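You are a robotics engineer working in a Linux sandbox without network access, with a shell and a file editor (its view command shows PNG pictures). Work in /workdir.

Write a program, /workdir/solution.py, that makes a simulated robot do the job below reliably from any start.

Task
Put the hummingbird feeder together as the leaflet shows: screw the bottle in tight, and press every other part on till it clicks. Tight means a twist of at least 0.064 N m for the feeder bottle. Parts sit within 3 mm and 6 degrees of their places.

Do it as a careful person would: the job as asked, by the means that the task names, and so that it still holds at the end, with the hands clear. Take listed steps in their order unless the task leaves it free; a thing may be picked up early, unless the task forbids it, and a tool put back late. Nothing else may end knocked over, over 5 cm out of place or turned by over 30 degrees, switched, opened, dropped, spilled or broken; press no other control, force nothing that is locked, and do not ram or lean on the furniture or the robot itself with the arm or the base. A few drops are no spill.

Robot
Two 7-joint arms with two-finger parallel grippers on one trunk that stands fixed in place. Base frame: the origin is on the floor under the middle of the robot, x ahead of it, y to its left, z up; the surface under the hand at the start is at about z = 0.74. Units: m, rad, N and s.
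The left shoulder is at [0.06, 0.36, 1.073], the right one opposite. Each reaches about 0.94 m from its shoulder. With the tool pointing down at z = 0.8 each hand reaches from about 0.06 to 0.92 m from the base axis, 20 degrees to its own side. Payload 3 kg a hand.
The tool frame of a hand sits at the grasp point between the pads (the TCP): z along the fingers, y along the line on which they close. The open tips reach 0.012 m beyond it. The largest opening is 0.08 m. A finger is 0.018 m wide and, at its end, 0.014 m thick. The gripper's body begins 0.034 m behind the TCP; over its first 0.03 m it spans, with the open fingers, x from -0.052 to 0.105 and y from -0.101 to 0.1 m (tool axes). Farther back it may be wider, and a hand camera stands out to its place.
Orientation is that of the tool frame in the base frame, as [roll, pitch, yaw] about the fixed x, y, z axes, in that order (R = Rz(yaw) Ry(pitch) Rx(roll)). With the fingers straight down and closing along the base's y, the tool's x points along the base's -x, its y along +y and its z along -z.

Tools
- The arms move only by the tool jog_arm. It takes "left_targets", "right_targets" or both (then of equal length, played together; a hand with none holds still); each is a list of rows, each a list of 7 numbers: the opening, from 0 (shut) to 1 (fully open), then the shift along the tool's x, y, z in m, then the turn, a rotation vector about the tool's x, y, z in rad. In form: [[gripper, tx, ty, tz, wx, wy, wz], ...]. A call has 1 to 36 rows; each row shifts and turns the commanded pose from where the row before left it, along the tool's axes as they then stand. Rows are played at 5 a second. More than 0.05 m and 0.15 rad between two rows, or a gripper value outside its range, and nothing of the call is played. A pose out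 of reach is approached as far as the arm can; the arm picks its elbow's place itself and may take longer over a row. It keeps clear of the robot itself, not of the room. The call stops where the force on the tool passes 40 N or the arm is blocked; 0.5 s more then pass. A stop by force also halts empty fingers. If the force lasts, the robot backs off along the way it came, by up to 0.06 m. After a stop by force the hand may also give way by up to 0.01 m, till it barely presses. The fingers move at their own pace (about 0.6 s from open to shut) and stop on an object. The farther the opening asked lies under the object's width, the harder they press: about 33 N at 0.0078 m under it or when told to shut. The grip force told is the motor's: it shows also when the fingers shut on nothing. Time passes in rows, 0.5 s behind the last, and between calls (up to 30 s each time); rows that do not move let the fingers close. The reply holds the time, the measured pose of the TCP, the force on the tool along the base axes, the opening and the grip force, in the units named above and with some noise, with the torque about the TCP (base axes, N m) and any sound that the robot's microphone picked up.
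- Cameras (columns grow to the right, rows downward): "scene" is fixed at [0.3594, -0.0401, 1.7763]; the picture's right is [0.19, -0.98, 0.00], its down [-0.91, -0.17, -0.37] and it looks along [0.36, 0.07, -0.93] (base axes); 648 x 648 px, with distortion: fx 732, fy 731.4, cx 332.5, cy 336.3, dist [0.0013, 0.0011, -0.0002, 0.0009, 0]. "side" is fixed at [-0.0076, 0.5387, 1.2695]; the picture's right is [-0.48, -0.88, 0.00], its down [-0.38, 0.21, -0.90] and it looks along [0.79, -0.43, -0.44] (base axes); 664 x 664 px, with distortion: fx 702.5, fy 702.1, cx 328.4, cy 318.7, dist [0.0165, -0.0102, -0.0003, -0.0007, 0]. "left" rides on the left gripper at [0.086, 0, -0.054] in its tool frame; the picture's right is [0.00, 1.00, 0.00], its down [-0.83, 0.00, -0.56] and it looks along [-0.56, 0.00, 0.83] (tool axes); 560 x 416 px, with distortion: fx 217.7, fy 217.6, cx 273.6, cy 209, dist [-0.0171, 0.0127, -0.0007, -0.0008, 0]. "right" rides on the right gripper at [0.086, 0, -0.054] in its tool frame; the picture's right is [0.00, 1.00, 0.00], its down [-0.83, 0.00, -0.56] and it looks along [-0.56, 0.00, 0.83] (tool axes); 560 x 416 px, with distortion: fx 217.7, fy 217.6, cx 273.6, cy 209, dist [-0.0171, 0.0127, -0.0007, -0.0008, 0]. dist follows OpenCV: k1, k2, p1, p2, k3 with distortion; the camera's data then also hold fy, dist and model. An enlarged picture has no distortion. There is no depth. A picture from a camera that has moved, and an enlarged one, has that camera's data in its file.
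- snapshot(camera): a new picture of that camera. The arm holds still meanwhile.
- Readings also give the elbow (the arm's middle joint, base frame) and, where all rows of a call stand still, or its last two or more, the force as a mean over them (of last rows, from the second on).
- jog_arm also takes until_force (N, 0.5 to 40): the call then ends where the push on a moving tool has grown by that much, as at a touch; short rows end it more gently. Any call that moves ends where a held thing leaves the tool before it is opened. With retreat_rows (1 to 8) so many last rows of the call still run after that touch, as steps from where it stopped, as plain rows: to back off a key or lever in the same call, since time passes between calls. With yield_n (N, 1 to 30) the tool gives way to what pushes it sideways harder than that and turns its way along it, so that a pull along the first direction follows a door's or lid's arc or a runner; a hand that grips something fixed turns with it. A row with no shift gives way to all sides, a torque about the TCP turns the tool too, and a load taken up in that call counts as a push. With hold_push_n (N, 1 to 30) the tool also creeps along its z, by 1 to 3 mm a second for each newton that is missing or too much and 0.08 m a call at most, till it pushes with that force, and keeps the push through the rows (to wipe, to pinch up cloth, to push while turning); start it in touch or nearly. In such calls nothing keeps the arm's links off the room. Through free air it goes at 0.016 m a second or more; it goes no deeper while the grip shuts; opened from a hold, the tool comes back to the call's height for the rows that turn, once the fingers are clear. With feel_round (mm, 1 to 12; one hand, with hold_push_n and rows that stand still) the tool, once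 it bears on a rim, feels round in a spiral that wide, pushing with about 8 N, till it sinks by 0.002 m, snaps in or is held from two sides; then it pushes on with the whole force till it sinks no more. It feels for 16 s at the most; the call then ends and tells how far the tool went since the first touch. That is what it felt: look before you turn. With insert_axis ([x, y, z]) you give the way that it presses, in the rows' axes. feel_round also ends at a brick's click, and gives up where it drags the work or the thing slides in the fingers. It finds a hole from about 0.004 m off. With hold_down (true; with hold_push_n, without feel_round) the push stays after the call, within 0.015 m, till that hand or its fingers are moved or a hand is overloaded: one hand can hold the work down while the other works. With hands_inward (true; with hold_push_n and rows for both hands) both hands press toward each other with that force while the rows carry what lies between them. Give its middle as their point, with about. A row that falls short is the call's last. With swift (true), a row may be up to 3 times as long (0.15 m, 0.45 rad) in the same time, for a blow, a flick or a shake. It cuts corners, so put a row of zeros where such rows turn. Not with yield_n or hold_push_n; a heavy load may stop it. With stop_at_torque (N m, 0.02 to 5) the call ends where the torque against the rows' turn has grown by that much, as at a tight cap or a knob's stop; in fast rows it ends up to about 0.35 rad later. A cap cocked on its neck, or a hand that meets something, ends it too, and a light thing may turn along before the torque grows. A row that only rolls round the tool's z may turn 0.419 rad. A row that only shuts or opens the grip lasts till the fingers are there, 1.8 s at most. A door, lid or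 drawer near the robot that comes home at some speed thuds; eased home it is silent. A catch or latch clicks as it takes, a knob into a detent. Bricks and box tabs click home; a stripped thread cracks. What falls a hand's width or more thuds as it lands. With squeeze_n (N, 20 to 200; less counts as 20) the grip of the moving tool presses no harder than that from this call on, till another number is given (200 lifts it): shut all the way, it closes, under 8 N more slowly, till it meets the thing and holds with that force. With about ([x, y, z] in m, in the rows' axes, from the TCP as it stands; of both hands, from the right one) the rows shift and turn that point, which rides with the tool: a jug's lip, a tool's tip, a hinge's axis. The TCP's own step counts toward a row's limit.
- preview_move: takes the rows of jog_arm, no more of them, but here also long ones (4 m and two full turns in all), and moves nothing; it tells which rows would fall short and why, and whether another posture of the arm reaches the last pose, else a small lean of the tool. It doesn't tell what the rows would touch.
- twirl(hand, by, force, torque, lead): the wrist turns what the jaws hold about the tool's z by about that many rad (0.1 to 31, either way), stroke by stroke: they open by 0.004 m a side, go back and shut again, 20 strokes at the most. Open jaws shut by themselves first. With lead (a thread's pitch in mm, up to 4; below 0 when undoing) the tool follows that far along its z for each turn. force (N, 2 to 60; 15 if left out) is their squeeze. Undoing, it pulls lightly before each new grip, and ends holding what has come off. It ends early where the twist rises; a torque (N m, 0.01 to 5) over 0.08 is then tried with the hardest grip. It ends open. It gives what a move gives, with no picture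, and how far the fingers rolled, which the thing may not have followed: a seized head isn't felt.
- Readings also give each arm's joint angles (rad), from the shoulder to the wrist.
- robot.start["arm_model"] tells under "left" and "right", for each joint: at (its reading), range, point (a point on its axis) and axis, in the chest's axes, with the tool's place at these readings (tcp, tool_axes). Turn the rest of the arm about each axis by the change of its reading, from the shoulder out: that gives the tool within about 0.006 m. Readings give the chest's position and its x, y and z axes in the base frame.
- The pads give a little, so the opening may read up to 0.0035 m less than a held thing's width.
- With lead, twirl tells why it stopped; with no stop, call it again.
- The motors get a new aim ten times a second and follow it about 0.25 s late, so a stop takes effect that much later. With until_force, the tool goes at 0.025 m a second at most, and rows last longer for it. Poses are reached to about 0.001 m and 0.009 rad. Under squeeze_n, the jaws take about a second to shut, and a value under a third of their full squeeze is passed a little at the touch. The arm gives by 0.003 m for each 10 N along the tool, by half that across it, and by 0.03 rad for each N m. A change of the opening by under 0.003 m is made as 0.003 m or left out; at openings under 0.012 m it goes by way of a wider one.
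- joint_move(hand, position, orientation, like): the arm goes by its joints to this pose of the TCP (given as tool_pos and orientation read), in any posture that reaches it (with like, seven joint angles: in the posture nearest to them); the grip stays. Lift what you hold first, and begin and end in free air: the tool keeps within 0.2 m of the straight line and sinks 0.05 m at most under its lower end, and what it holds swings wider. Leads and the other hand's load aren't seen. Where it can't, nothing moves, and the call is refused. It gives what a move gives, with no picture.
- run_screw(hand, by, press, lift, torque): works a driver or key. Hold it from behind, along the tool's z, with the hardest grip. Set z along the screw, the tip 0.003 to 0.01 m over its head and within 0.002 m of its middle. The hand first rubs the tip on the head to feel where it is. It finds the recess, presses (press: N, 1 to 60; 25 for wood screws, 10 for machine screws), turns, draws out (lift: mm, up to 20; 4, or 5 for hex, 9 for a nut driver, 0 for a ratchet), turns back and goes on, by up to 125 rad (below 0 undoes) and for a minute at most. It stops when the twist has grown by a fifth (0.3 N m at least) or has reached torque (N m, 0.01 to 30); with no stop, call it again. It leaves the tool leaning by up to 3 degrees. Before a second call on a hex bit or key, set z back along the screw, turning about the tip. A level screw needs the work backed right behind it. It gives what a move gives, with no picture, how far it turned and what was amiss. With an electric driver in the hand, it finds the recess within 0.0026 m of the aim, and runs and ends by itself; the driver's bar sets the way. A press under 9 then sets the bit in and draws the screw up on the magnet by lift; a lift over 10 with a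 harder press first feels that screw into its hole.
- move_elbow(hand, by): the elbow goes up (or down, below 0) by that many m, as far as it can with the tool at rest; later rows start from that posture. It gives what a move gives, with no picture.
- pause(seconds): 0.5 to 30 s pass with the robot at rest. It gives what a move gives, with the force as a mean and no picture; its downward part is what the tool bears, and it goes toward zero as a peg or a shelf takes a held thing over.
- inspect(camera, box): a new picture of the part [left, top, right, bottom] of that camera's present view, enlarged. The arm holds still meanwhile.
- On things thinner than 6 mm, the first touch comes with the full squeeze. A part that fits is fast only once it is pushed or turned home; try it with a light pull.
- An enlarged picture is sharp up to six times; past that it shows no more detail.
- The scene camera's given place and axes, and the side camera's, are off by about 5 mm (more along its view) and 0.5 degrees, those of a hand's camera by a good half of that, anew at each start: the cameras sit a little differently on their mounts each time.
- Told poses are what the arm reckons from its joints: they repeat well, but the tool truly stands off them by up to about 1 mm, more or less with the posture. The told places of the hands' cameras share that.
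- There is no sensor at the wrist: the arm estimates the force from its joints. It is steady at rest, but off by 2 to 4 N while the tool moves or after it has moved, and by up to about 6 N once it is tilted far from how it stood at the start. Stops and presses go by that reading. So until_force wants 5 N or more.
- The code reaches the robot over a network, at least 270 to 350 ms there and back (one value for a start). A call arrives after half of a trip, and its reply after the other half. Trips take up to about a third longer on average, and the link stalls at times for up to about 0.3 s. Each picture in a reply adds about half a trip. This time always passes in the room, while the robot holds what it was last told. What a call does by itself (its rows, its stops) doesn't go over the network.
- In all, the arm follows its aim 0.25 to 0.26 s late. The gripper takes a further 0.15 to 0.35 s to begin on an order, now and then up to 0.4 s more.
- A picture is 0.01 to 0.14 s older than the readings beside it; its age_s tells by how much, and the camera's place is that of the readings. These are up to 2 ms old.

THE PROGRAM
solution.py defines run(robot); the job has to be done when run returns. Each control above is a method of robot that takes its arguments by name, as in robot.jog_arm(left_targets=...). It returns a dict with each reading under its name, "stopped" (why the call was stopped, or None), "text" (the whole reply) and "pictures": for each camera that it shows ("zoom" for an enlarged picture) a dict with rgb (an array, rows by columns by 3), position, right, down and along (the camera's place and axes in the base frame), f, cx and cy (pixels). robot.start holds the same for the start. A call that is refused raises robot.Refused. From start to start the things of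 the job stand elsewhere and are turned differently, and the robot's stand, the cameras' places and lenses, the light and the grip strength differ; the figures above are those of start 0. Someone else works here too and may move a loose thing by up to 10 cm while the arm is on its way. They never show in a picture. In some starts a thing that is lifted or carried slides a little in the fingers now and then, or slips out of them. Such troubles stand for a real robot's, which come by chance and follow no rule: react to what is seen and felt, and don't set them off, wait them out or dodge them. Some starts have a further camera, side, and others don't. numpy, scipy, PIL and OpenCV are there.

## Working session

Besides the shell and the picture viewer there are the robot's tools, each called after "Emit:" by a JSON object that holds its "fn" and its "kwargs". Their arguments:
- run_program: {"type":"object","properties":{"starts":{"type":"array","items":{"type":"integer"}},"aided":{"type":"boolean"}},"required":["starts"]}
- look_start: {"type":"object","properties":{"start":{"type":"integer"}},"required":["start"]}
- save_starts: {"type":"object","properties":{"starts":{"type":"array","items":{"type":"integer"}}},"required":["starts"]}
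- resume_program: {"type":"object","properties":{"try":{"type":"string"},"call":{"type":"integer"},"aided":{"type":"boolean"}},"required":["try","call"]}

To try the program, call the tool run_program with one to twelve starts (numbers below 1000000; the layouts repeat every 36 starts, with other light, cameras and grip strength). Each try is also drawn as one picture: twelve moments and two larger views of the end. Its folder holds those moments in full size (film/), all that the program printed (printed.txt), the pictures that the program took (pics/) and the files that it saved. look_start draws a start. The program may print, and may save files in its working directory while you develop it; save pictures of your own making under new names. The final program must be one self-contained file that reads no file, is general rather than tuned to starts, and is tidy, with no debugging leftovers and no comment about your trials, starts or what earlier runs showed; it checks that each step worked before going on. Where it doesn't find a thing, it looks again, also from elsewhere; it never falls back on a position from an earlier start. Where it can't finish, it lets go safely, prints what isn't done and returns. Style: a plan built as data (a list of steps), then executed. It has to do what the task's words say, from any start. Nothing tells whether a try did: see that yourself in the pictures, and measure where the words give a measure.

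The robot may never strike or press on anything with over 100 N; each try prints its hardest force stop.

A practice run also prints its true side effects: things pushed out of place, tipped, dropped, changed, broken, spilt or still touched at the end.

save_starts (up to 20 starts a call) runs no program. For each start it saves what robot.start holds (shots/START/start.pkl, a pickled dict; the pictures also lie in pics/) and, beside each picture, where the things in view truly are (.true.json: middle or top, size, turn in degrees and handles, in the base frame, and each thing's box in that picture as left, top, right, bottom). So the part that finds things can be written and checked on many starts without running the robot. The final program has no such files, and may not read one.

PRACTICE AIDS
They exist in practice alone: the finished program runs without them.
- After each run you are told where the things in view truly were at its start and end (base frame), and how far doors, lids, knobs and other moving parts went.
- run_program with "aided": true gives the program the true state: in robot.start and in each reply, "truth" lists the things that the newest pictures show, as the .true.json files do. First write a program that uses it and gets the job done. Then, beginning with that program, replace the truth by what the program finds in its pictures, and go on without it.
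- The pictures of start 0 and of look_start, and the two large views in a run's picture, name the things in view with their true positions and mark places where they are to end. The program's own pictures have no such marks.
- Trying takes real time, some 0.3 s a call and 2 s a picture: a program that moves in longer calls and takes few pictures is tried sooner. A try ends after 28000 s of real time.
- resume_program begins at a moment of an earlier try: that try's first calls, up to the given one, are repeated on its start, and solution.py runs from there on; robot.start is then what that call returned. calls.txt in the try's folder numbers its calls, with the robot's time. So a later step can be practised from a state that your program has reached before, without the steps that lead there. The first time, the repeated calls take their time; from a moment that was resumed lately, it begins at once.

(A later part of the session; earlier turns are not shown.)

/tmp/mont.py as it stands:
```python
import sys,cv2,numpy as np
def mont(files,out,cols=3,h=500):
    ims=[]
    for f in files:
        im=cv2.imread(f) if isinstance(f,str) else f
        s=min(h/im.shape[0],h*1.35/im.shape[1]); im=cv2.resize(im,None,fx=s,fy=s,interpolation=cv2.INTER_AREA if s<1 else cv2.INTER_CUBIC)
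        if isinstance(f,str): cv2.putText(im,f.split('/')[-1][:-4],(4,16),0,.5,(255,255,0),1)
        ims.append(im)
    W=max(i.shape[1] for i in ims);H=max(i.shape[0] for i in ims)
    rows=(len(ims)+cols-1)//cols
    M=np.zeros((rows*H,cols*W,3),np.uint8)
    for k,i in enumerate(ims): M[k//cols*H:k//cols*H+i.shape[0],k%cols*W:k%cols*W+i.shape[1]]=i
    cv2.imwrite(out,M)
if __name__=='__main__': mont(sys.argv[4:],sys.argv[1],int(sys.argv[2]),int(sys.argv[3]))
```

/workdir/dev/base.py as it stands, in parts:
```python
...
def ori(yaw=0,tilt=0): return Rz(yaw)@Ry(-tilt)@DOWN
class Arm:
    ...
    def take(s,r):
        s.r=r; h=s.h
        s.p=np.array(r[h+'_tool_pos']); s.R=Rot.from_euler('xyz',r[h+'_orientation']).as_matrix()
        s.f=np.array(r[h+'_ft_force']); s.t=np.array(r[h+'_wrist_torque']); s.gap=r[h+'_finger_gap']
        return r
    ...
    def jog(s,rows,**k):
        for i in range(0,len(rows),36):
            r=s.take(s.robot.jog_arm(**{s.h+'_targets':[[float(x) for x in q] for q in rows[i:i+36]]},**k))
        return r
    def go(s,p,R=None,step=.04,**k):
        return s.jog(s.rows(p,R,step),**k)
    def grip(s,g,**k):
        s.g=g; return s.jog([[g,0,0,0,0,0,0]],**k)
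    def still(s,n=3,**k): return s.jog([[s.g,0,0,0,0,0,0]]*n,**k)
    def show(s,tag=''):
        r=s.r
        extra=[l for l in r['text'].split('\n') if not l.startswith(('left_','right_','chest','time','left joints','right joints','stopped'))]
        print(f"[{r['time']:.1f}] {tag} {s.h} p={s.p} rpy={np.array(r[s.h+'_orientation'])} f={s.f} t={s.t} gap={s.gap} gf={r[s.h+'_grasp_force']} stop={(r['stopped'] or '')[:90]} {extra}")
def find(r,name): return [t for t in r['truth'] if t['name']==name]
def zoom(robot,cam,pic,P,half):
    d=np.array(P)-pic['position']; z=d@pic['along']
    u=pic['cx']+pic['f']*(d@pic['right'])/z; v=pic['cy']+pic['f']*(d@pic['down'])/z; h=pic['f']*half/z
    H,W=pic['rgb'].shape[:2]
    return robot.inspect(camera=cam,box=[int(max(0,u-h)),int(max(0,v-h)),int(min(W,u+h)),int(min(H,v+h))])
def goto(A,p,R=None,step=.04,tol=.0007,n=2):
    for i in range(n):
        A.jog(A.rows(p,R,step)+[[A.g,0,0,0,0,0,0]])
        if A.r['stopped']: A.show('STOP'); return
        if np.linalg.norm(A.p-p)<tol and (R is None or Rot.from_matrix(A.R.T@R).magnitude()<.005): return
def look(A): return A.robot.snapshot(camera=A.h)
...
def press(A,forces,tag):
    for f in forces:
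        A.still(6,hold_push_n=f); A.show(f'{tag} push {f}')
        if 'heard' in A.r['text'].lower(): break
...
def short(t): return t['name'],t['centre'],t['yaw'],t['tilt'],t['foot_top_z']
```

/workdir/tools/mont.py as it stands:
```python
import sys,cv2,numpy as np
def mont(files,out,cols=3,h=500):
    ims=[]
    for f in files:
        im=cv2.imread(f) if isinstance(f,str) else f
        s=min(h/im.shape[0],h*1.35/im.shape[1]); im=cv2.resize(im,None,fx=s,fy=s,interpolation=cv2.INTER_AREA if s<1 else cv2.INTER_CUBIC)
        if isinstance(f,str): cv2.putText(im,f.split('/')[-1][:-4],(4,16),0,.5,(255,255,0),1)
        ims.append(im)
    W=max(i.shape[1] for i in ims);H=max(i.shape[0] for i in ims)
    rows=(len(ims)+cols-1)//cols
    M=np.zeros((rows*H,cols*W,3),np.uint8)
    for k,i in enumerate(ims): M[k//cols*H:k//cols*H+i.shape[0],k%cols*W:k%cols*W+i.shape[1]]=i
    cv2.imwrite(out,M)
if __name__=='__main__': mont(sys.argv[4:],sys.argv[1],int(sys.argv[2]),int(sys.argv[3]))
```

View /tmp/a.png

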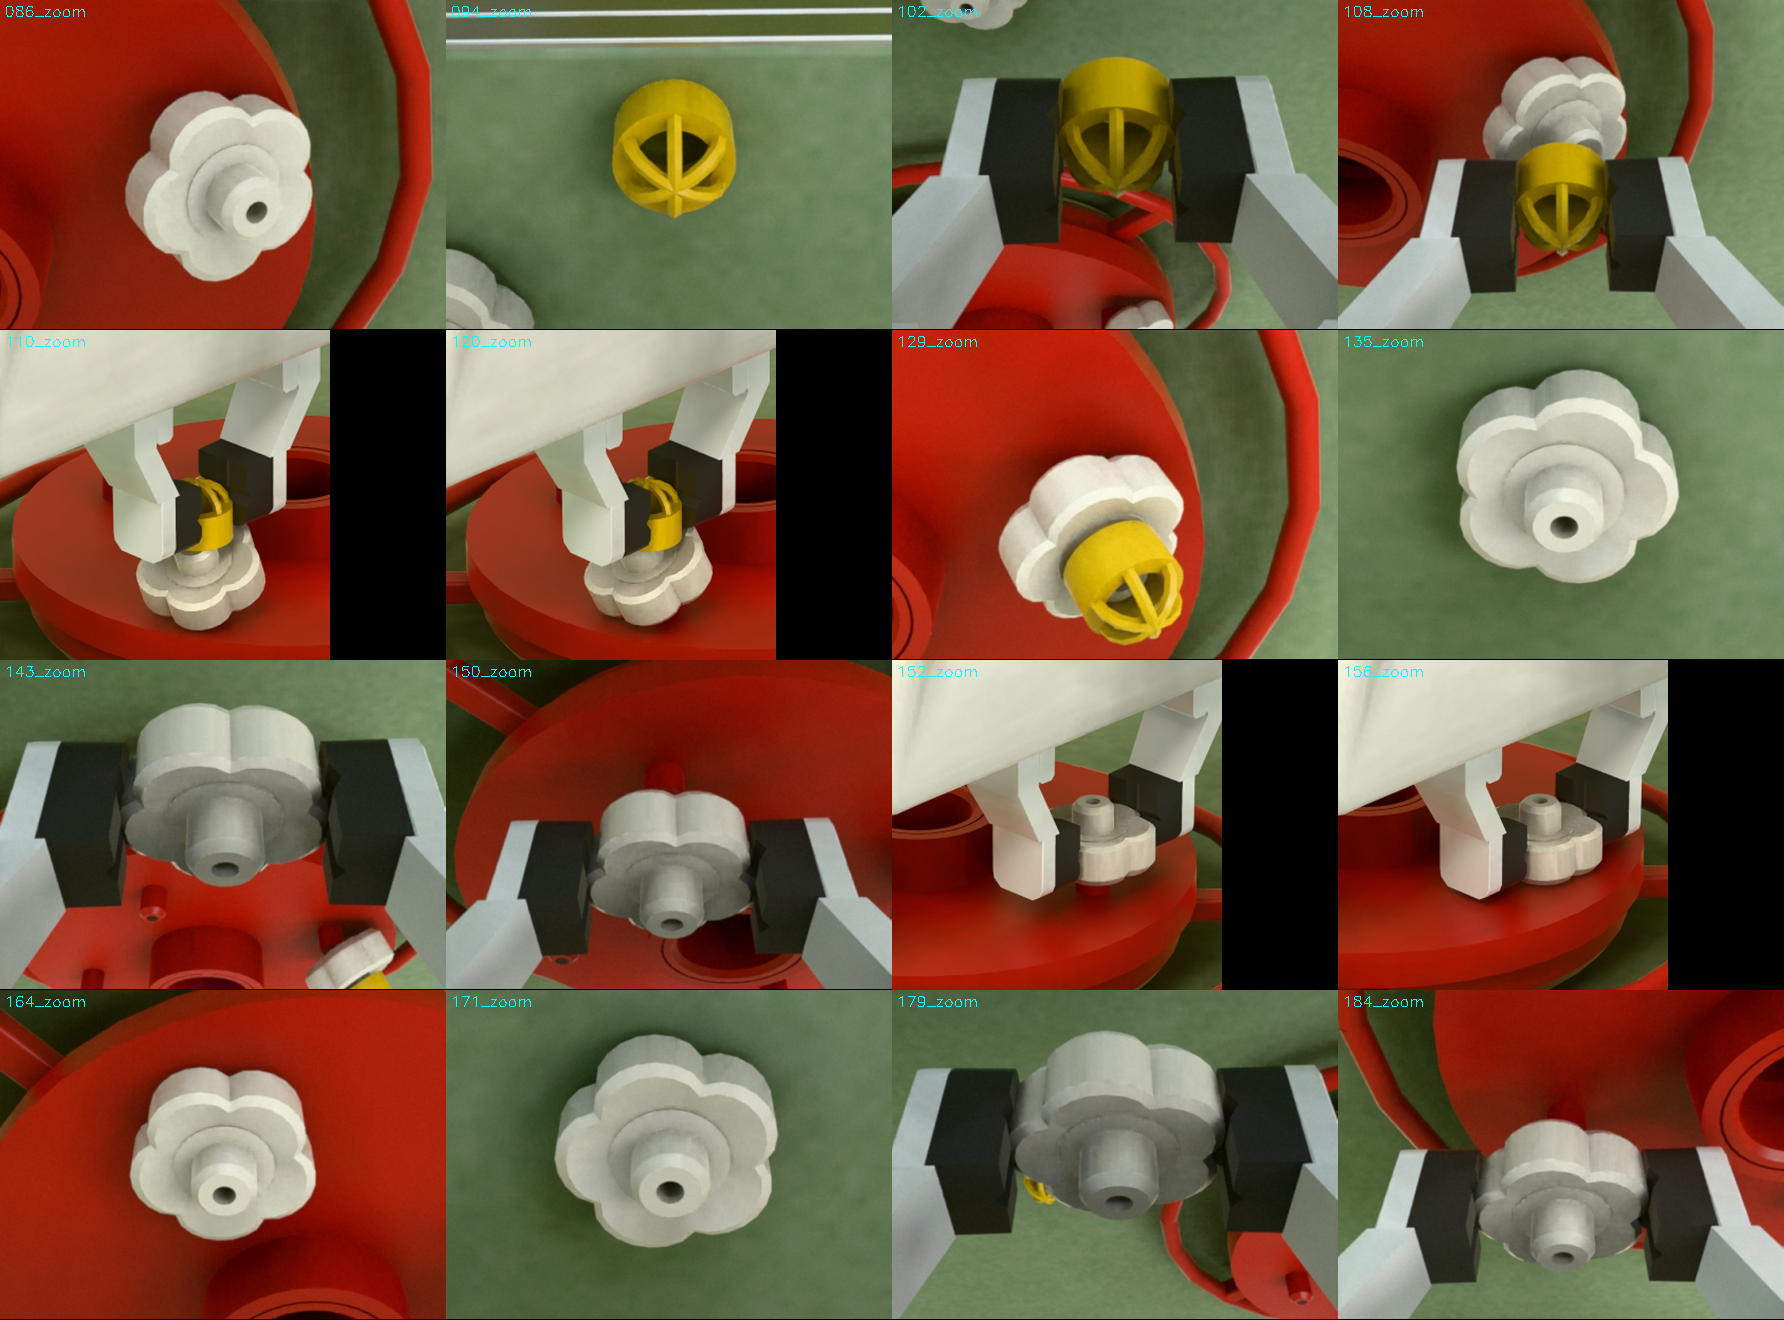

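```bash
cd /workdir; grep -A14 -e '--- 24 ' /tmp/ov.txt; cat > dev/e4.py <<'E'
def run(robot):
    A=Arm(robot,'right'); T=robot.start; side=T['pictures']['side']; scene=T['pictures']['scene']
    L=Arm(robot,'left'); goto(L,[.35,.42,1.05],ori())
    c=np.array(find(T,'feeder cover')[0]['centre']); d=np.array(find(T,'nectar dish')[0]['centre'])
    R=ori(.5)
    for i in range(2):
        goto(A,[c[0],c[1],.84],R); r=look(A); c=np.array(find(r,'feeder cover')[0]['centre'])
    goto(A,[c[0],c[1],.7655],R); A.grip(0); A.show('grip')
    goto(A,[c[0],c[1],.83],R); goto(A,[d[0],d[1],.83],R); r=look(A); d=np.array(find(r,'nectar dish')[0]['centre'])
    goto(A,[d[0],d[1],.80],R); A.go([d[0],d[1],.77],R,step=.002,until_force=6); A.show('touch')
    press(A,(18,24,30),'cover'); A.grip(.8); goto(A,[d[0],d[1],.9],R); A.g=1
    b=find(T,'feeder bottle')[0]
    for i in range(2):
        goto(A,[*b['centre'][:2],.9],ori()); r=look(A); b=find(r,'feeder bottle')[0]
    zoom(robot,'right',r['pictures']['right'],b['centre'],.09)
    a=np.radians(b['yaw']); n=np.array([np.cos(a),np.sin(a),0]); th=np.radians(35)
    yaw=(a-np.pi+np.pi)%(2*np.pi)-np.pi; print('yaw',yaw)
    g=np.array(b['centre'])-n*(.0765-.0105-.018)+[0,0,.003]
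    R=ori(yaw,-th)
    goto(A,g+[0,0,.1],ori(yaw/2)); goto(A,g-R[:,2]*.07,R); A.show('pre'); look(A)
    goto(A,g,R,step=.02); A.show('at'); look(A); A.grip(0); A.show('grip'); look(A)
    zoom(robot,'scene',scene,g,.12)
    goto(A,[g[0],g[1],.96],R); A.take(robot.pause(seconds=1)); A.show('lift'); r=look(A); print(short(find(r,'feeder bottle')[0]))
    goto(A,[g[0],g[1],.96],ori(yaw/2,0)); 
    p=np.array(find(T,'draining peg')[0]['centre']); R=ori(.2,np.pi/2-th)
    goto(A,[p[0],p[1],.96],R); A.show('erect'); r=look(A); b=find(r,'feeder bottle')[0]; p=np.array(find(r,'draining peg')[0]['centre']); print(short(b),p)
    off=np.array(b['centre'])-A.p
    goto(A,[p[0]-off[0],p[1]-off[1],.79+.0765-off[2]],R); r=look(A); b=find(r,'feeder bottle')[0]; print(short(b),p)
    zoom(robot,'right',r['pictures']['right'],p+[0,0,.025],.045); zoom(robot,'side',side,p+[0,0,.08],.12)
    A.go(A.p-[0,0,.05],R,step=.003,until_force=6); A.show('touch'); r=zoom(robot,'side',side,p+[0,0,.08],.12); print(short(find(r,'feeder bottle')[0]),short(find(r,'draining peg')[0]))
    A.grip(1); goto(A,A.p-R[:,2]*.06,R); r=look(A); b=find(r,'feeder bottle')[0]; print(short(b))
    top=b['foot_top_z'][1]; q=np.array(b['centre'][:2])
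    goto(A,[*A.p[:2],top+.06],R); goto(A,[*q,top+.04],ori()); look(A)
    goto(A,[*q,top-.0105-.014],ori(),step=.02); A.show('at'); A.grip(0); A.show('grip'); look(A)
    goto(A,[*q,top+.04],ori()); r=look(A); print(short(find(r,'feeder bottle')[0]),A.p,short(find(r,'draining peg')[0]))
    goto(A,[d[0],d[1],top+.04],ori()); r=look(A); b=find(r,'feeder bottle')[0]; d=np.array(find(r,'nectar dish')[0]['centre']); print(short(b),d,A.p)
    off=np.array(b['centre'])-A.p
    goto(A,[d[0]-off[0],d[1]-off[1],.79+.0765-off[2]],ori()); r=look(A); zoom(robot,'right',r['pictures']['right'],d+[0,0,.025],.045)
    A.go(A.p-[0,0,.04],ori(),step=.002,until_force=6); A.show('touch'); r=zoom(robot,'side',side,d+[0,0,.08],.12); print(short(find(r,'feeder bottle')[0]),short(find(r,'nectar dish')[0]))
E
cat dev/base.py dev/e4.py > solution.py
```

```text
--- 24 ['scene', 'right', 'left', 'side'] [0.4839, 0.0393, 1.0238] [0.5158, -0.3585, 1.0718] [0.0, 0.0, 1.0729] [ 1.0437 -0.5296  1.6709]
    bee guard [0.541, -0.3, 0.748] [0.018, 0.017, 0.016] -64.0 0 [0.74, 0.756]
    bee guard [0.577, -0.273, 0.748] [0.018, 0.017, 0.016] -89.0 0 [0.74, 0.756]
    bee guard [0.674, -0.452, 0.748] [0.018, 0.017, 0.016] 53.0 0 [0.74, 0.756]
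    bee guard [0.75, -0.539, 0.748] [0.018, 0.017, 0.016] -123.0 0 [0.74, 0.756]
    draining peg [0.709, -0.37, 0.761] [0.08, 0.08, 0.042] -63.0 0 [0.74, 0.782]
    feeder bottle [0.754, -0.477, 0.768] [0.056, 0.056, 0.153] -28.0 90 [0.74, 0.796]
    feeder cover [0.67, 0.094, 0.752] [0.148, 0.148, 0.025] 70.0 0 [0.74, 0.765]
    feeder flower [0.535, 0.241, 0.749] [0.032, 0.03, 0.018] 138.0 0 [0.74, 0.758]
    feeder flower [0.619, 0.364, 0.749] [0.032, 0.03, 0.018] 35.0 0 [0.74, 0.758]
    feeder flower [0.684, 0.266, 0.749] [0.032, 0.03, 0.018] 102.0 0 [0.74, 0.758]
    feeder flower [0.824, -0.008, 0.749] [0.032, 0.03, 0.018] -9.0 0 [0.74, 0.758]
    hanger cap [0.579, -0.402, 0.76] [0.038, 0.038, 0.04] 158.0 0 [0.74, 0.78]
    nectar dish [0.712, -0.161, 0.761] [0.203, 0.203, 0.042] 85.0 0 [0.74, 0.782]
--- 25 ['scene', 'right', 'left', 'side'] [0.5446, 0.3046, 1.0052] [0.608, -0.3003, 1.0257] [-0.0001, -0.0002, 1.0731] [ 1.0725 -0.3211  1.7112]
```

```bash
cd /workdir; sed -i 's/yaw=(a-np.pi+np.pi)%(2\*np.pi)-np.pi/yaw=a%(2*np.pi)-np.pi/; s/th=np.radians(35)/th=np.radians(25)/; s/.018)+\[0,0,.003\]/.018)+[0,0,.005]/' dev/e4.py; cat dev/base.py dev/e4.py > solution.py
```

```text
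(no output)
```

Emit:
{"fn": "run_program", "kwargs": {"starts": [24], "aided": true}}

```text
start 24: the program ran to its end; ended at 111 s after 77 calls; force stops 0; side effects: feeder bottle is still touched; picture: runs/007_start24/film.png
truly, at the start (base frame, m): nectar dish middle [0.712, -0.161, 0.761], turned 85.0 degrees; feeder cover middle [0.67, 0.094, 0.752], turned 70.0 degrees; feeder flower middle [0.535, 0.241, 0.749], turned 138.0 degrees; bee guard middle [0.674, -0.452, 0.748], turned 53.0 degrees; feeder flower middle [0.824, -0.008, 0.749], turned -9.0 degrees; bee guard middle [0.541, -0.3, 0.748], turned -64.0 degrees; feeder flower middle [0.684, 0.266, 0.749], turned 102.0 degrees; bee guard middle [0.75, -0.539, 0.748], turned -123.0 degrees; feeder flower middle [0.619, 0.364, 0.749], turned 35.0 degrees; bee guard middle [0.577, -0.273, 0.748], turned -89.0 degrees; feeder bottle middle [0.754, -0.477, 0.768], turned -28.0 degrees; hanger cap middle [0.579, -0.402, 0.76], turned 158.0 degrees; draining peg middle [0.709, -0.37, 0.761], turned -63.0 degrees
truly, at the end (base frame, m): nectar dish middle [0.714, -0.161, 0.761], turned 86.0 degrees; feeder cover middle [0.714, -0.161, 0.77], turned 70.0 degrees; feeder flower middle [0.535, 0.241, 0.749], turned 138.0 degrees; bee guard middle [0.674, -0.452, 0.748], turned 53.0 degrees; feeder flower middle [0.824, -0.008, 0.749], turned -9.0 degrees; bee guard middle [0.541, -0.3, 0.748], turned -64.0 degrees; feeder flower middle [0.684, 0.266, 0.749], turned 102.0 degrees; bee guard middle [0.75, -0.539, 0.748], turned -123.0 degrees; feeder flower middle [0.619, 0.364, 0.749], turned 35.0 degrees; bee guard middle [0.577, -0.273, 0.748], turned -89.0 degrees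; feeder bottle middle [0.714, -0.161, 0.851], turned -169.0 degrees; hanger cap middle [0.579, -0.402, 0.76], turned 158.0 degrees; draining peg middle [0.708, -0.371, 0.761], turned -63.0 degrees; leaflet middle [1.06, -0.17, 0.873], turned -94.0 degrees
32 gf=32.7 stop= []
[31.5] cover push 24 right p=[ 0.7132 -0.1607  0.7831] rpy=[-3.141  0.007 -2.646] f=[-7.1 -2.9 22.2] t=[ 0.05 -0.05  0.04] gap=0.0432 gf=32.0 stop= ['heard: snap']
yaw 2.652900463031381
[51.8] pre right p=[ 0.6852 -0.4407  0.8366] rpy=[ 3.138 -0.436 -0.485] f=[-0.2 -0.3  1.8] t=[ 0.06 -0.09  0.01] gap=0.08 gf=0.2 stop= []
[54.0] at right p=[ 0.7117 -0.4548  0.773 ] rpy=[ 3.138 -0.436 -0.485] f=[-1.5  0.   0.6] t=[ 0.05 -0.16  0.2 ] gap=0.08 gf=0.1 stop= []
[56.5] grip right p=[ 0.7119 -0.4547  0.7727] rpy=[-3.138 -0.438 -0.494] f=[-0.1 -0.6  1.7] t=[0.15 0.05 0.09] gap=0.0552 gf=33.3 stop= []
[62.4] lift right p=[ 0.7113 -0.4549  0.9599] rpy=[-3.138 -0.436 -0.492] f=[ 0.4 -0.2  0.7] t=[0.13 0.1  0.07] gap=0.0552 gf=33.3 stop= []
('feeder bottle', [0.753, -0.477, 0.955], -82.0, 90, [0.927, 0.983])
[73.2] erect right p=[ 0.7085 -0.3695  0.9597] rpy=[-3.136  1.131 -2.937] f=[-0.5  0.7  1.3] t=[ 0.01 -0.11 -0.06] gap=0.0552 gf=32.8 stop= []
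('feeder bottle', [0.713, -0.37, 0.912], -168.0, 1, [0.835, 0.989]) [ 0.709 -0.37   0.761]
('feeder bottle', [0.709, -0.37, 0.866], -168.0, 1, [0.789, 0.943]) [ 0.709 -0.37   0.761]
[81.4] touch right p=[ 0.704  -0.3699  0.8783] rpy=[ 3.138  1.136 -2.944] f=[0.5 0.2 3.5] t=[0.12 0.09 0.12] gap=0.0552 gf=33.1 stop=stopped in row 15 (right hand): the force on the tool changed by as much as was asked; the []
('feeder bottle', [0.708, -0.37, 0.831], -168.0, 1, [0.754, 0.908]) ('draining peg', [0.709, -0.37, 0.761], -63.0, 0, [0.74, 0.782])
('feeder bottle', [0.708, -0.371, 0.83], -168.0, 0, [0.754, 0.907])
[95.6] at right p=[ 0.7081 -0.3708  0.8825] rpy=[ 3.14  0.   -3.14] f=[-0.4  0.   1.7] t=[ 0.09 -0.18  0.07] gap=0.08 gf=0.0 stop= []
[97.5] grip right p=[ 0.7082 -0.3709  0.8818] rpy=[ 3.14  0.   -3.14] f=[-1.3  0.1  2.5] t=[ 0.03 -0.22  0.11] gap=0.0549 gf=33.5 stop= []
('feeder bottle', [0.708, -0.371, 0.896], -169.0, 0, [0.819, 0.973]) [ 0.7077 -0.371   0.9476] ('draining peg', [0.708, -0.371, 0.761], -63.0, 0, [0.74, 0.782])
('feeder bottle', [0.712, -0.161, 0.896], -169.0, 0, [0.819, 0.972]) [ 0.713 -0.161  0.761] [ 0.7122 -0.1607  0.947 ]
[110.2] touch right p=[ 0.7139 -0.161   0.9022] rpy=[ 3.137  0.    -3.14 ] f=[-1.   0.5  1.9] t=[ 0.06 -0.24  0.15] gap=0.0549 gf=33.0 stop=stopped in row 11 (right hand): the force on the tool changed by as much as was asked; the []
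('feeder bottle', [0.714, -0.161, 0.851], -169.0, 0, [0.774, 0.927]) ('nectar dish', [0.714, -0.161, 0.761], 86.0, 0, [0.74, 0.782])
```

```bash
cd /workdir; P=runs/007_start24/pics; F=($(ls $P/*.png | tail -n 18)); python3 tools/mont.py /tmp/a.png 5 290 ${F[@]}; tail -2 runs/007_start24/calls.txt
cat > dev/e5.py <<'E'
def run(robot):
    A=Arm(robot,'right'); A.take(robot.pause(seconds=.5)); A.g=0
    def state():
        r=robot.snapshot(camera='right'); print('    ',short(find(r,'feeder bottle')[0]),short(find(r,'nectar dish')[0]),short(find(r,'feeder cover')[0]))
    for i in range(6):
        r=A.take(robot.twirl(hand='right',by=3.14,force=20,lead=3,torque=.08)); A.show('twirl'); state()
E
cat dev/base.py dev/e5.py > solution.py
```

```text
76 110.2 s jog_arm
77 110.6 s inspect
```

View /tmp/a.png

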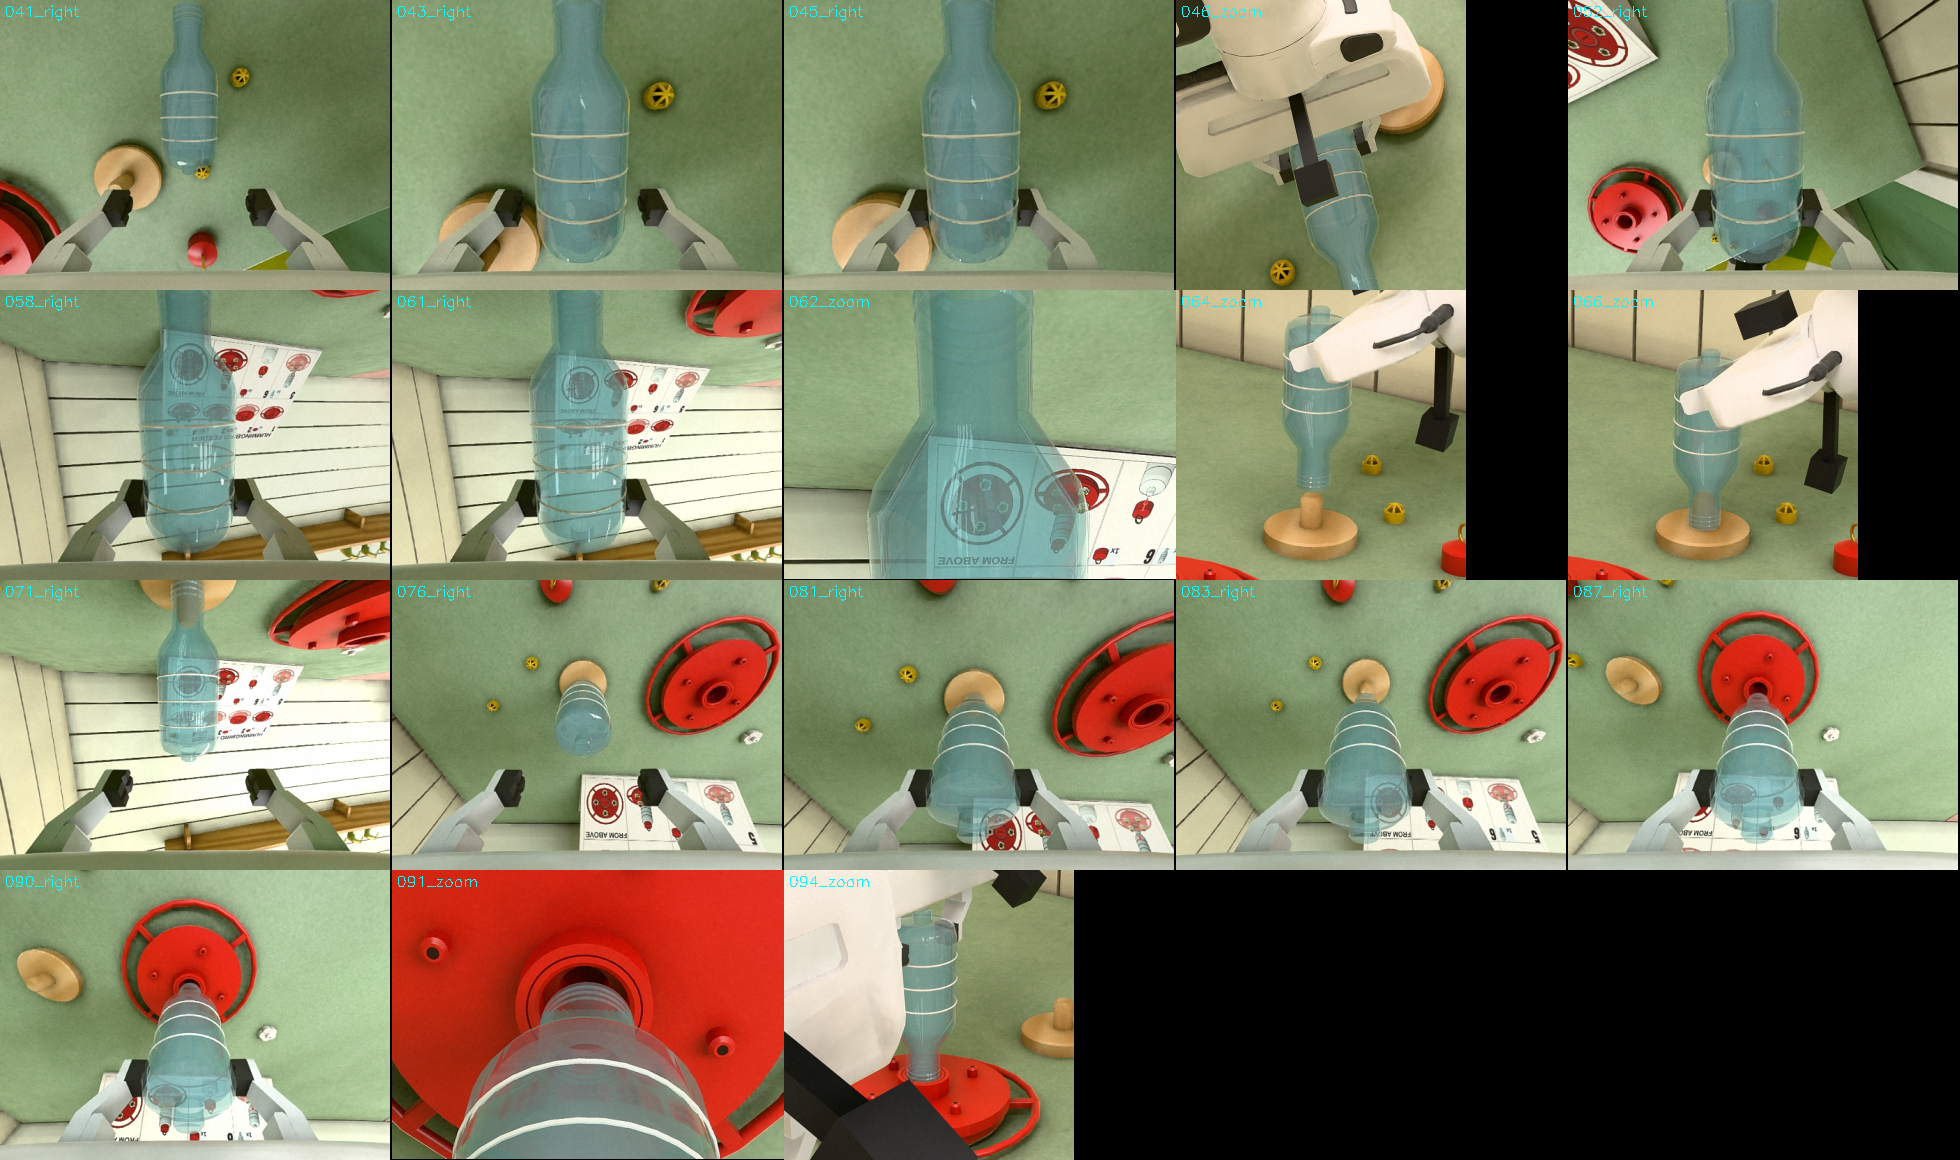

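Emit:
{"fn": "resume_program", "kwargs": {"try": "runs/007_start24", "call": 77, "aided": true}}

```text
start 24: the program ran to its end; ended at 242 s after 13 calls; force stops 0; side effects: none; picture: runs/008_start24/film.png
truly, at the start (base frame, m): nectar dish middle [0.712, -0.161, 0.761], turned 85.0 degrees; feeder cover middle [0.67, 0.094, 0.752], turned 70.0 degrees; feeder flower middle [0.535, 0.241, 0.749], turned 138.0 degrees; bee guard middle [0.674, -0.452, 0.748], turned 53.0 degrees; feeder flower middle [0.824, -0.008, 0.749], turned -9.0 degrees; bee guard middle [0.541, -0.3, 0.748], turned -64.0 degrees; feeder flower middle [0.684, 0.266, 0.749], turned 102.0 degrees; bee guard middle [0.75, -0.539, 0.748], turned -123.0 degrees; feeder flower middle [0.619, 0.364, 0.749], turned 35.0 degrees; bee guard middle [0.577, -0.273, 0.748], turned -89.0 degrees; feeder bottle middle [0.754, -0.477, 0.768], turned -28.0 degrees; hanger cap middle [0.579, -0.402, 0.76], turned 158.0 degrees; draining peg middle [0.709, -0.37, 0.761], turned -63.0 degrees
truly, at the end (base frame, m): nectar dish middle [0.715, -0.161, 0.761], turned 84.0 degrees; feeder cover middle [0.715, -0.161, 0.77], turned 69.0 degrees; feeder flower middle [0.535, 0.241, 0.749], turned 138.0 degrees; bee guard middle [0.674, -0.452, 0.748], turned 53.0 degrees; feeder flower middle [0.824, -0.008, 0.749], turned -9.0 degrees; bee guard middle [0.541, -0.3, 0.748], turned -64.0 degrees; feeder flower middle [0.684, 0.266, 0.749], turned 102.0 degrees; bee guard middle [0.75, -0.539, 0.748], turned -123.0 degrees; feeder flower middle [0.619, 0.364, 0.749], turned 35.0 degrees; bee guard middle [0.577, -0.273, 0.748], turned -89.0 degrees; feeder bottle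 middle [0.715, -0.161, 0.843], turned -170.0 degrees; hanger cap middle [0.579, -0.402, 0.76], turned 158.0 degrees; draining peg middle [0.708, -0.371, 0.761], turned -63.0 degrees; leaflet middle [1.06, -0.17, 0.873], turned -94.0 degrees
[130.2] twirl right p=[ 0.7139 -0.1614  0.8999] rpy=[ 3.133 -0.003  3.14 ] f=[-0.6 -0.5  1. ] t=[ 0.09 -0.08  0.05] gap=0.0699 gf=0.0 stop= ['fingers rolled: 3.142', 'strokes: 3']
     ('feeder bottle', [0.715, -0.162, 0.849], 11.0, 0, [0.772, 0.925]) ('nectar dish', [0.715, -0.162, 0.761], 75.0, 0, [0.74, 0.782]) ('feeder cover', [0.715, -0.162, 0.77], 60.0, 0, [0.757, 0.782])
[148.9] twirl right p=[ 0.7134 -0.1614  0.8988] rpy=[ 3.133 -0.009  3.127] f=[0.3 1.  1.8] t=[-0.04  0.03  0.05] gap=0.0699 gf=0.0 stop= ['fingers rolled: 3.142', 'strokes: 3']
     ('feeder bottle', [0.713, -0.162, 0.847], -170.0, 0, [0.771, 0.924]) ('nectar dish', [0.713, -0.162, 0.761], 66.0, 0, [0.74, 0.782]) ('feeder cover', [0.713, -0.162, 0.77], 50.0, 0, [0.757, 0.782])
[167.9] twirl right p=[ 0.7116 -0.1619  0.8979] rpy=[ 3.129 -0.009  3.128] f=[ 0.9 -0.2  0.8] t=[0.   0.03 0.13] gap=0.0697 gf=0.0 stop= ['fingers rolled: 3.142', 'strokes: 3']
     ('feeder bottle', [0.712, -0.163, 0.845], 10.0, 0, [0.769, 0.922]) ('nectar dish', [0.712, -0.163, 0.761], 62.0, 0, [0.74, 0.782]) ('feeder cover', [0.712, -0.163, 0.77], 46.0, 0, [0.757, 0.782])
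[187.7] twirl right p=[ 0.7117 -0.1628  0.8977] rpy=[ 3.121 -0.007  3.123] f=[-0.8 -1.1  1.6] t=[ 0.18 -0.12  0.1 ] gap=0.0696 gf=0.1 stop= ['fingers rolled: 3.142', 'strokes: 3']
     ('feeder bottle', [0.711, -0.162, 0.843], -170.0, 0, [0.767, 0.92]) ('nectar dish', [0.711, -0.162, 0.761], 57.0, 0, [0.74, 0.782]) ('feeder cover', [0.711, -0.162, 0.77], 42.0, 0, [0.757, 0.782])
[208.6] twirl right p=[ 0.7131 -0.1622  0.8971] rpy=[ 3.122 -0.007  3.121] f=[ 0.6 -0.7  1.2] t=[ 0.23 -0.04  0.22] gap=0.0697 gf=0.1 stop= ['fingers rolled: 3.142', 'strokes: 3']
     ('feeder bottle', [0.716, -0.163, 0.843], 10.0, 0, [0.766, 0.919]) ('nectar dish', [0.716, -0.163, 0.761], -96.0, 0, [0.74, 0.782]) ('feeder cover', [0.716, -0.163, 0.77], -111.0, 0, [0.757, 0.782])
[241.5] twirl right p=[ 0.7164 -0.1614  0.8993] rpy=[ 3.117 -0.012 -3.14 ] f=[-0.1  0.   1. ] t=[ 0.   -0.07 -0.02] gap=0.0697 gf=0.1 stop= ['fingers rolled: 3.142', 'strokes: 5']
     ('feeder bottle', [0.715, -0.161, 0.843], -170.0, 0, [0.766, 0.919]) ('nectar dish', [0.715, -0.161, 0.761], 84.0, 0, [0.74, 0.782]) ('feeder cover', [0.715, -0.161, 0.77], 69.0, 0, [0.757, 0.782])
```

```bash
cd /workdir; cat > dev/e6.py <<'E'
def run(robot):
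    A=Arm(robot,'right'); A.take(robot.pause(seconds=.5)); A.g=0
    def state():
        r=robot.snapshot(camera='right'); print('    ',short(find(r,'feeder bottle')[0])[1:],short(find(r,'nectar dish')[0])[1:3],A.r['right_joint angles'][6])
    def turn(a,step,**k):
        n=int(np.ceil(abs(a)/step)); A.jog([[A.g,0,0,0,0,0,a/n]]*n,**k)
    def back(a):
        A.grip(.85); turn(-a,.4); A.grip(0)
    turn(1.5,.2,hold_push_n=8,stop_at_torque=.12); A.show('turn'); print([l for l in A.r['text'].split('\n') if 'allow' in l]); state()
    back(5); A.show('back'); state()
    turn(5,.2,hold_push_n=8,stop_at_torque=.12); A.show('turn'); state()
    back(5); A.show('back'); state()
    turn(5,.2,hold_push_n=8,stop_at_torque=.12); A.show('turn'); state()
    back(5); A.show('back'); state()
    turn(1.0,.2,hold_push_n=8,stop_at_torque=.12); A.show('turn'); state()
    for i in range(14):
        turn(.15,.05,hold_push_n=8); A.show('turn'); 
        if i%2: state()
    for f in (15,22,30):
        turn(.3,.05,hold_push_n=f); A.show('turn'); state()
E
cat dev/base.py dev/e6.py > solution.py
```

```text
(no output)
```

Emit:
{"fn": "resume_program", "kwargs": {"try": "runs/007_start24", "call": 77, "aided": true}}

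```text
start 24: the program ran to its end; ended at 184 s after 48 calls; force stops 0; side effects: feeder bottle is still touched; picture: runs/009_start24/film.png
truly, at the start (base frame, m): nectar dish middle [0.712, -0.161, 0.761], turned 85.0 degrees; feeder cover middle [0.67, 0.094, 0.752], turned 70.0 degrees; feeder flower middle [0.535, 0.241, 0.749], turned 138.0 degrees; bee guard middle [0.674, -0.452, 0.748], turned 53.0 degrees; feeder flower middle [0.824, -0.008, 0.749], turned -9.0 degrees; bee guard middle [0.541, -0.3, 0.748], turned -64.0 degrees; feeder flower middle [0.684, 0.266, 0.749], turned 102.0 degrees; bee guard middle [0.75, -0.539, 0.748], turned -123.0 degrees; feeder flower middle [0.619, 0.364, 0.749], turned 35.0 degrees; bee guard middle [0.577, -0.273, 0.748], turned -89.0 degrees; feeder bottle middle [0.754, -0.477, 0.768], turned -28.0 degrees; hanger cap middle [0.579, -0.402, 0.76], turned 158.0 degrees; draining peg middle [0.709, -0.37, 0.761], turned -63.0 degrees
truly, at the end (base frame, m): nectar dish middle [0.716, -0.159, 0.761], turned 82.0 degrees; feeder cover middle [0.716, -0.159, 0.77], turned 67.0 degrees; feeder flower middle [0.535, 0.241, 0.749], turned 138.0 degrees; bee guard middle [0.674, -0.452, 0.748], turned 53.0 degrees; feeder flower middle [0.824, -0.008, 0.749], turned -9.0 degrees; bee guard middle [0.541, -0.3, 0.748], turned -64.0 degrees; feeder flower middle [0.684, 0.266, 0.749], turned 102.0 degrees; bee guard middle [0.75, -0.539, 0.748], turned -123.0 degrees; feeder flower middle [0.619, 0.364, 0.749], turned 35.0 degrees; bee guard middle [0.577, -0.273, 0.748], turned -89.0 degrees; feeder bottle middle [0.716, -0.159, 0.843], turned -125.0 degrees; hanger cap middle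 [0.579, -0.402, 0.76], turned 158.0 degrees; draining peg middle [0.708, -0.371, 0.761], turned -63.0 degrees; leaflet middle [1.06, -0.17, 0.873], turned -94.0 degrees
.333] f=[-1.1 -0.7  8.2] t=[ 0.16 -0.23  0.09] gap=0.056 gf=33.1 stop= []
[162.3] turn right p=[ 0.7153 -0.1594  0.8877] rpy=[-3.136  0.002 -0.489] f=[ 1.  -1.6 10.4] t=[ 0.3  -0.09  0.18] gap=0.056 gf=32.7 stop= []
     ([0.715, -0.16, 0.845], -5.0, 0, [0.768, 0.921]) ([0.715, -0.16, 0.761], 82.0) -1.752
[164.2] turn right p=[ 0.7153 -0.1594  0.8876] rpy=[-3.136  0.002 -0.639] f=[ 0.2 -0.9  9.3] t=[ 0.25 -0.19  0.14] gap=0.056 gf=33.0 stop= []
[165.6] turn right p=[ 0.7154 -0.1592  0.8874] rpy=[-3.137  0.002 -0.787] f=[-0.6  0.5  9.4] t=[ 0.1  -0.24  0.06] gap=0.056 gf=33.6 stop= []
     ([0.715, -0.16, 0.844], -22.0, 0, [0.768, 0.921]) ([0.715, -0.16, 0.761], 82.0) -1.456
[167.5] turn right p=[ 0.7154 -0.1592  0.8873] rpy=[-3.138  0.002 -0.937] f=[-1.3 -0.4  8.2] t=[ 0.22 -0.34  0.04] gap=0.056 gf=33.4 stop= []
[168.9] turn right p=[ 0.7154 -0.1591  0.8872] rpy=[-3.138  0.002 -1.087] f=[0.3 1.2 8.8] t=[ 0.05 -0.08 -0.02] gap=0.056 gf=33.1 stop= []
     ([0.715, -0.16, 0.844], -39.0, 0, [0.768, 0.921]) ([0.715, -0.16, 0.761], 82.0) -1.161
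[170.8] turn right p=[ 0.7154 -0.1592  0.8871] rpy=[-3.139  0.002 -1.236] f=[1.2 0.5 8.1] t=[ 0.02 -0.02  0.21] gap=0.056 gf=33.0 stop= []
[172.2] turn right p=[ 0.7154 -0.1591  0.887 ] rpy=[-3.138  0.    -1.385] f=[-0.1  0.   9.4] t=[0.12 0.02 0.11] gap=0.056 gf=33.4 stop= []
     ([0.715, -0.16, 0.844], -57.0, 0, [0.768, 0.921]) ([0.715, -0.16, 0.761], 82.0) -0.866
[174.1] turn right p=[ 0.7155 -0.1592  0.8869] rpy=[-3.138  0.002 -1.534] f=[0.2 0.7 7.6] t=[-0.1  -0.16  0.11] gap=0.056 gf=33.4 stop= []
[175.5] turn right p=[ 0.7155 -0.1592  0.8868] rpy=[-3.138  0.002 -1.681] f=[ 1.7 -0.8  6.2] t=[ 0.09 -0.06 -0.03] gap=0.056 gf=33.3 stop= []
     ([0.715, -0.16, 0.844], -74.0, 0, [0.767, 0.92]) ([0.715, -0.16, 0.761], 82.0) -0.576
[177.9] turn right p=[ 0.7156 -0.1592  0.8865] rpy=[-3.138  0.002 -1.986] f=[-2.6 -1.6 13.5] t=[ 0.12 -0.22  0.05] gap=0.056 gf=32.9 stop= []
     ([0.716, -0.16, 0.844], -91.0, 0, [0.767, 0.92]) ([0.715, -0.16, 0.761], 82.0) -0.281
[180.4] turn right p=[ 0.7157 -0.1591  0.8863] rpy=[-3.138  0.002 -2.281] f=[-4.6 -1.8 21.3] t=[-0.17 -0.17  0.12] gap=0.056 gf=33.4 stop= []
     ([0.716, -0.159, 0.843], -108.0, 0, [0.767, 0.92]) ([0.715, -0.16, 0.761], 82.0) 0.007
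[182.9] turn right p=[ 0.716  -0.1592  0.8861] rpy=[-3.138  0.003 -2.58 ] f=[-7.7 -5.1 30.1] t=[ 0.06 -0.32  0.06] gap=0.056 gf=33.5 stop= []
     ([0.716, -0.159, 0.843], -125.0, 0, [0.767, 0.92]) ([0.716, -0.159, 0.761], 82.0) 0.295
```

```bash
cd /workdir; cut -c1-260 $(ls -d runs/* | tail -1)/printed.txt | sed 's/right p=//; s/gap=.*gf=[0-9.]*//'
```

```text
[114.5] turn [ 0.714  -0.1597  0.9014] rpy=[3.141 0.002 1.638] f=[-3.  -1.1  4.2] t=[ 0.11 -0.31  0.12]  stop= []
["right joints allow a turn about the tool's z of: [0.698, -5.934]"]
     ([0.714, -0.16, 0.85], 105.0, 0, [0.773, 0.927]) ([0.713, -0.16, 0.761], 84.0) 1.524
[122.6] back [ 0.7135 -0.1601  0.8975] rpy=[3.141 0.002 0.361] f=[ 0.5 -0.5  1. ] t=[0.19 0.   0.11]  stop= []
     ([0.714, -0.16, 0.85], 105.0, 0, [0.773, 0.926]) ([0.714, -0.16, 0.761], 84.0) -3.082
[130.9] turn [ 0.7148 -0.1601  0.8941] rpy=[3.14  0.002 1.646] f=[ 1.7 -0.3  6.4] t=[-0.05  0.04  0.07]  stop= []
     ([0.715, -0.16, 0.847], 179.0, 0, [0.77, 0.923]) ([0.715, -0.16, 0.761], 83.0) 1.555
[138.5] back [ 0.713  -0.1601  0.8897] rpy=[3.138 0.004 0.36 ] f=[-0.3  1.4  2.7] t=[-0.15 -0.13  0.07]  stop= []
     ([0.715, -0.16, 0.847], -175.0, 0, [0.77, 0.923]) ([0.715, -0.16, 0.761], 83.0) -3.033
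[142.6] turn [ 0.7151 -0.1597  0.8887] rpy=[ 3.138  0.002 -1.164] f=[0.3 0.7 2. ] t=[-0.1   0.06  0.22]  stop=stopped in row 9 (right hand): the torque grew by the amount asked; the commanded pose is  []
     ([0.716, -0.161, 0.846], 98.0, 0, [0.769, 0.922]) ([0.716, -0.161, 0.761], 82.0) -1.63
[149.7] back [ 0.7152 -0.1603  0.8889] rpy=[-3.136  0.002  1.415] f=[0.2 1.8 1.4] t=[-0.1   0.03  0.08]  stop= []
     ([0.715, -0.16, 0.846], 104.0, 0, [0.769, 0.922]) ([0.715, -0.16, 0.761], 83.0) -3.644
[152.4] turn [ 0.7151 -0.1604  0.8882] rpy=[-3.137  0.     0.412] f=[-2.1  0.8  6.4] t=[-0.05 -0.14  0.01]  stop= []
     ([0.715, -0.16, 0.845], 46.0, 0, [0.769, 0.922]) ([0.715, -0.16, 0.761], 83.0) -2.646
[154.3] turn [ 0.7152 -0.1603  0.8881] rpy=[-3.136  0.     0.265] f=[-1.7 -1.3  7.3] t=[-0.07  0.07  0.04]  stop= []
[155.7] turn [ 0.7153 -0.1596  0.8881] rpy=[-3.136  0.     0.115] f=[-3.  -2.6  9.4] t=[ 0.31 -0.27  0.15]  stop= []
     ([0.715, -0.16, 0.845], 29.0, 0, [0.768, 0.922]) ([0.715, -0.16, 0.761], 82.0) -2.349
[157.6] turn [ 0.7153 -0.1596  0.888 ] rpy=[-3.136  0.    -0.033] f=[-2.2 -1.3  7. ] t=[ 0.33 -0.2   0.08]  stop= []
[159.0] turn [ 0.7154 -0.1594  0.8879] rpy=[-3.138  0.002 -0.189] f=[-2.6 -3.1  8.7] t=[ 0.3  -0.18  0.04]  stop= []
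     ([0.715, -0.16, 0.845], 12.0, 0, [0.768, 0.921]) ([0.715, -0.16, 0.761], 82.0) -2.049
[160.9] turn [ 0.7154 -0.1594  0.8878] rpy=[-3.136  0.001 -0.333] f=[-1.1 -0.7  8.2] t=[ 0.16 -0.23  0.09]  stop= []
[162.3] turn [ 0.7153 -0.1594  0.8877] rpy=[-3.136  0.002 -0.489] f=[ 1.  -1.6 10.4] t=[ 0.3  -0.09  0.18]  stop= []
     ([0.715, -0.16, 0.845], -5.0, 0, [0.768, 0.921]) ([0.715, -0.16, 0.761], 82.0) -1.752
[164.2] turn [ 0.7153 -0.1594  0.8876] rpy=[-3.136  0.002 -0.639] f=[ 0.2 -0.9  9.3] t=[ 0.25 -0.19  0.14]  stop= []
[165.6] turn [ 0.7154 -0.1592  0.8874] rpy=[-3.137  0.002 -0.787] f=[-0.6  0.5  9.4] t=[ 0.1  -0.24  0.06]  stop= []
     ([0.715, -0.16, 0.844], -22.0, 0, [0.768, 0.921]) ([0.715, -0.16, 0.761], 82.0) -1.456
[167.5] turn [ 0.7154 -0.1592  0.8873] rpy=[-3.138  0.002 -0.937] f=[-1.3 -0.4  8.2] t=[ 0.22 -0.34  0.04]  stop= []
[168.9] turn [ 0.7154 -0.1591  0.8872] rpy=[-3.138  0.002 -1.087] f=[0.3 1.2 8.8] t=[ 0.05 -0.08 -0.02]  stop= []
     ([0.715, -0.16, 0.844], -39.0, 0, [0.768, 0.921]) ([0.715, -0.16, 0.761], 82.0) -1.161
[170.8] turn [ 0.7154 -0.1592  0.8871] rpy=[-3.139  0.002 -1.236] f=[1.2 0.5 8.1] t=[ 0.02 -0.02  0.21]  stop= []
[172.2] turn [ 0.7154 -0.1591  0.887 ] rpy=[-3.138  0.    -1.385] f=[-0.1  0.   9.4] t=[0.12 0.02 0.11]  stop= []
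     ([0.715, -0.16, 0.844], -57.0, 0, [0.768, 0.921]) ([0.715, -0.16, 0.761], 82.0) -0.866
[174.1] turn [ 0.7155 -0.1592  0.8869] rpy=[-3.138  0.002 -1.534] f=[0.2 0.7 7.6] t=[-0.1  -0.16  0.11]  stop= []
[175.5] turn [ 0.7155 -0.1592  0.8868] rpy=[-3.138  0.002 -1.681] f=[ 1.7 -0.8  6.2] t=[ 0.09 -0.06 -0.03]  stop= []
     ([0.715, -0.16, 0.844], -74.0, 0, [0.767, 0.92]) ([0.715, -0.16, 0.761], 82.0) -0.576
[177.9] turn [ 0.7156 -0.1592  0.8865] rpy=[-3.138  0.002 -1.986] f=[-2.6 -1.6 13.5] t=[ 0.12 -0.22  0.05]  stop= []
     ([0.716, -0.16, 0.844], -91.0, 0, [0.767, 0.92]) ([0.715, -0.16, 0.761], 82.0) -0.281
[180.4] turn [ 0.7157 -0.1591  0.8863] rpy=[-3.138  0.002 -2.281] f=[-4.6 -1.8 21.3] t=[-0.17 -0.17  0.12]  stop= []
     ([0.716, -0.159, 0.843], -108.0, 0, [0.767, 0.92]) ([0.715, -0.16, 0.761], 82.0) 0.007
[182.9] turn [ 0.716  -0.1592  0.8861] rpy=[-3.138  0.003 -2.58 ] f=[-7.7 -5.1 30.1] t=[ 0.06 -0.32  0.06]  stop= []
     ([0.716, -0.159, 0.843], -125.0, 0, [0.767, 0.92]) ([0.716, -0.159, 0.761], 82.0) 0.295
```

```bash
cd /workdir; cat > dev/e7.py <<'E'
def run(robot):
    A=Arm(robot,'right'); A.take(robot.pause(seconds=.5)); A.g=0
    def state():
        r=robot.snapshot(camera='right'); b=find(r,'feeder bottle')[0]; d=find(r,'nectar dish')[0]
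        print('    ',b['foot_top_z'],b['yaw'],d['centre'],d['yaw'],'rel',(b['yaw']-d['yaw'])%360,A.r['right_joint angles'][6])
    def turn(a,step,**k):
        n=int(np.ceil(abs(a)/step)); A.jog([[A.g,0,0,0,0,0,a/n]]*n,**k)
    A.jog([[0,0,0,-.002,0,0,0]]*6); A.show('unload')
    A.grip(.85); turn(-3.3,.4); goto(A,[.716,-.159,.893]); A.grip(0); state()
    for i in range(7):
        turn(.25,.05,hold_push_n=4); A.show('turn'); state()
    for f in (4,8,8,12,12,18,18,24,24,30,30):
        A.still(5,hold_push_n=f)
        turn(.25,.05,hold_push_n=f); A.show(f'turn {f}'); state()
E
cat dev/base.py dev/e7.py > solution.py
```

```text
(no output)
```

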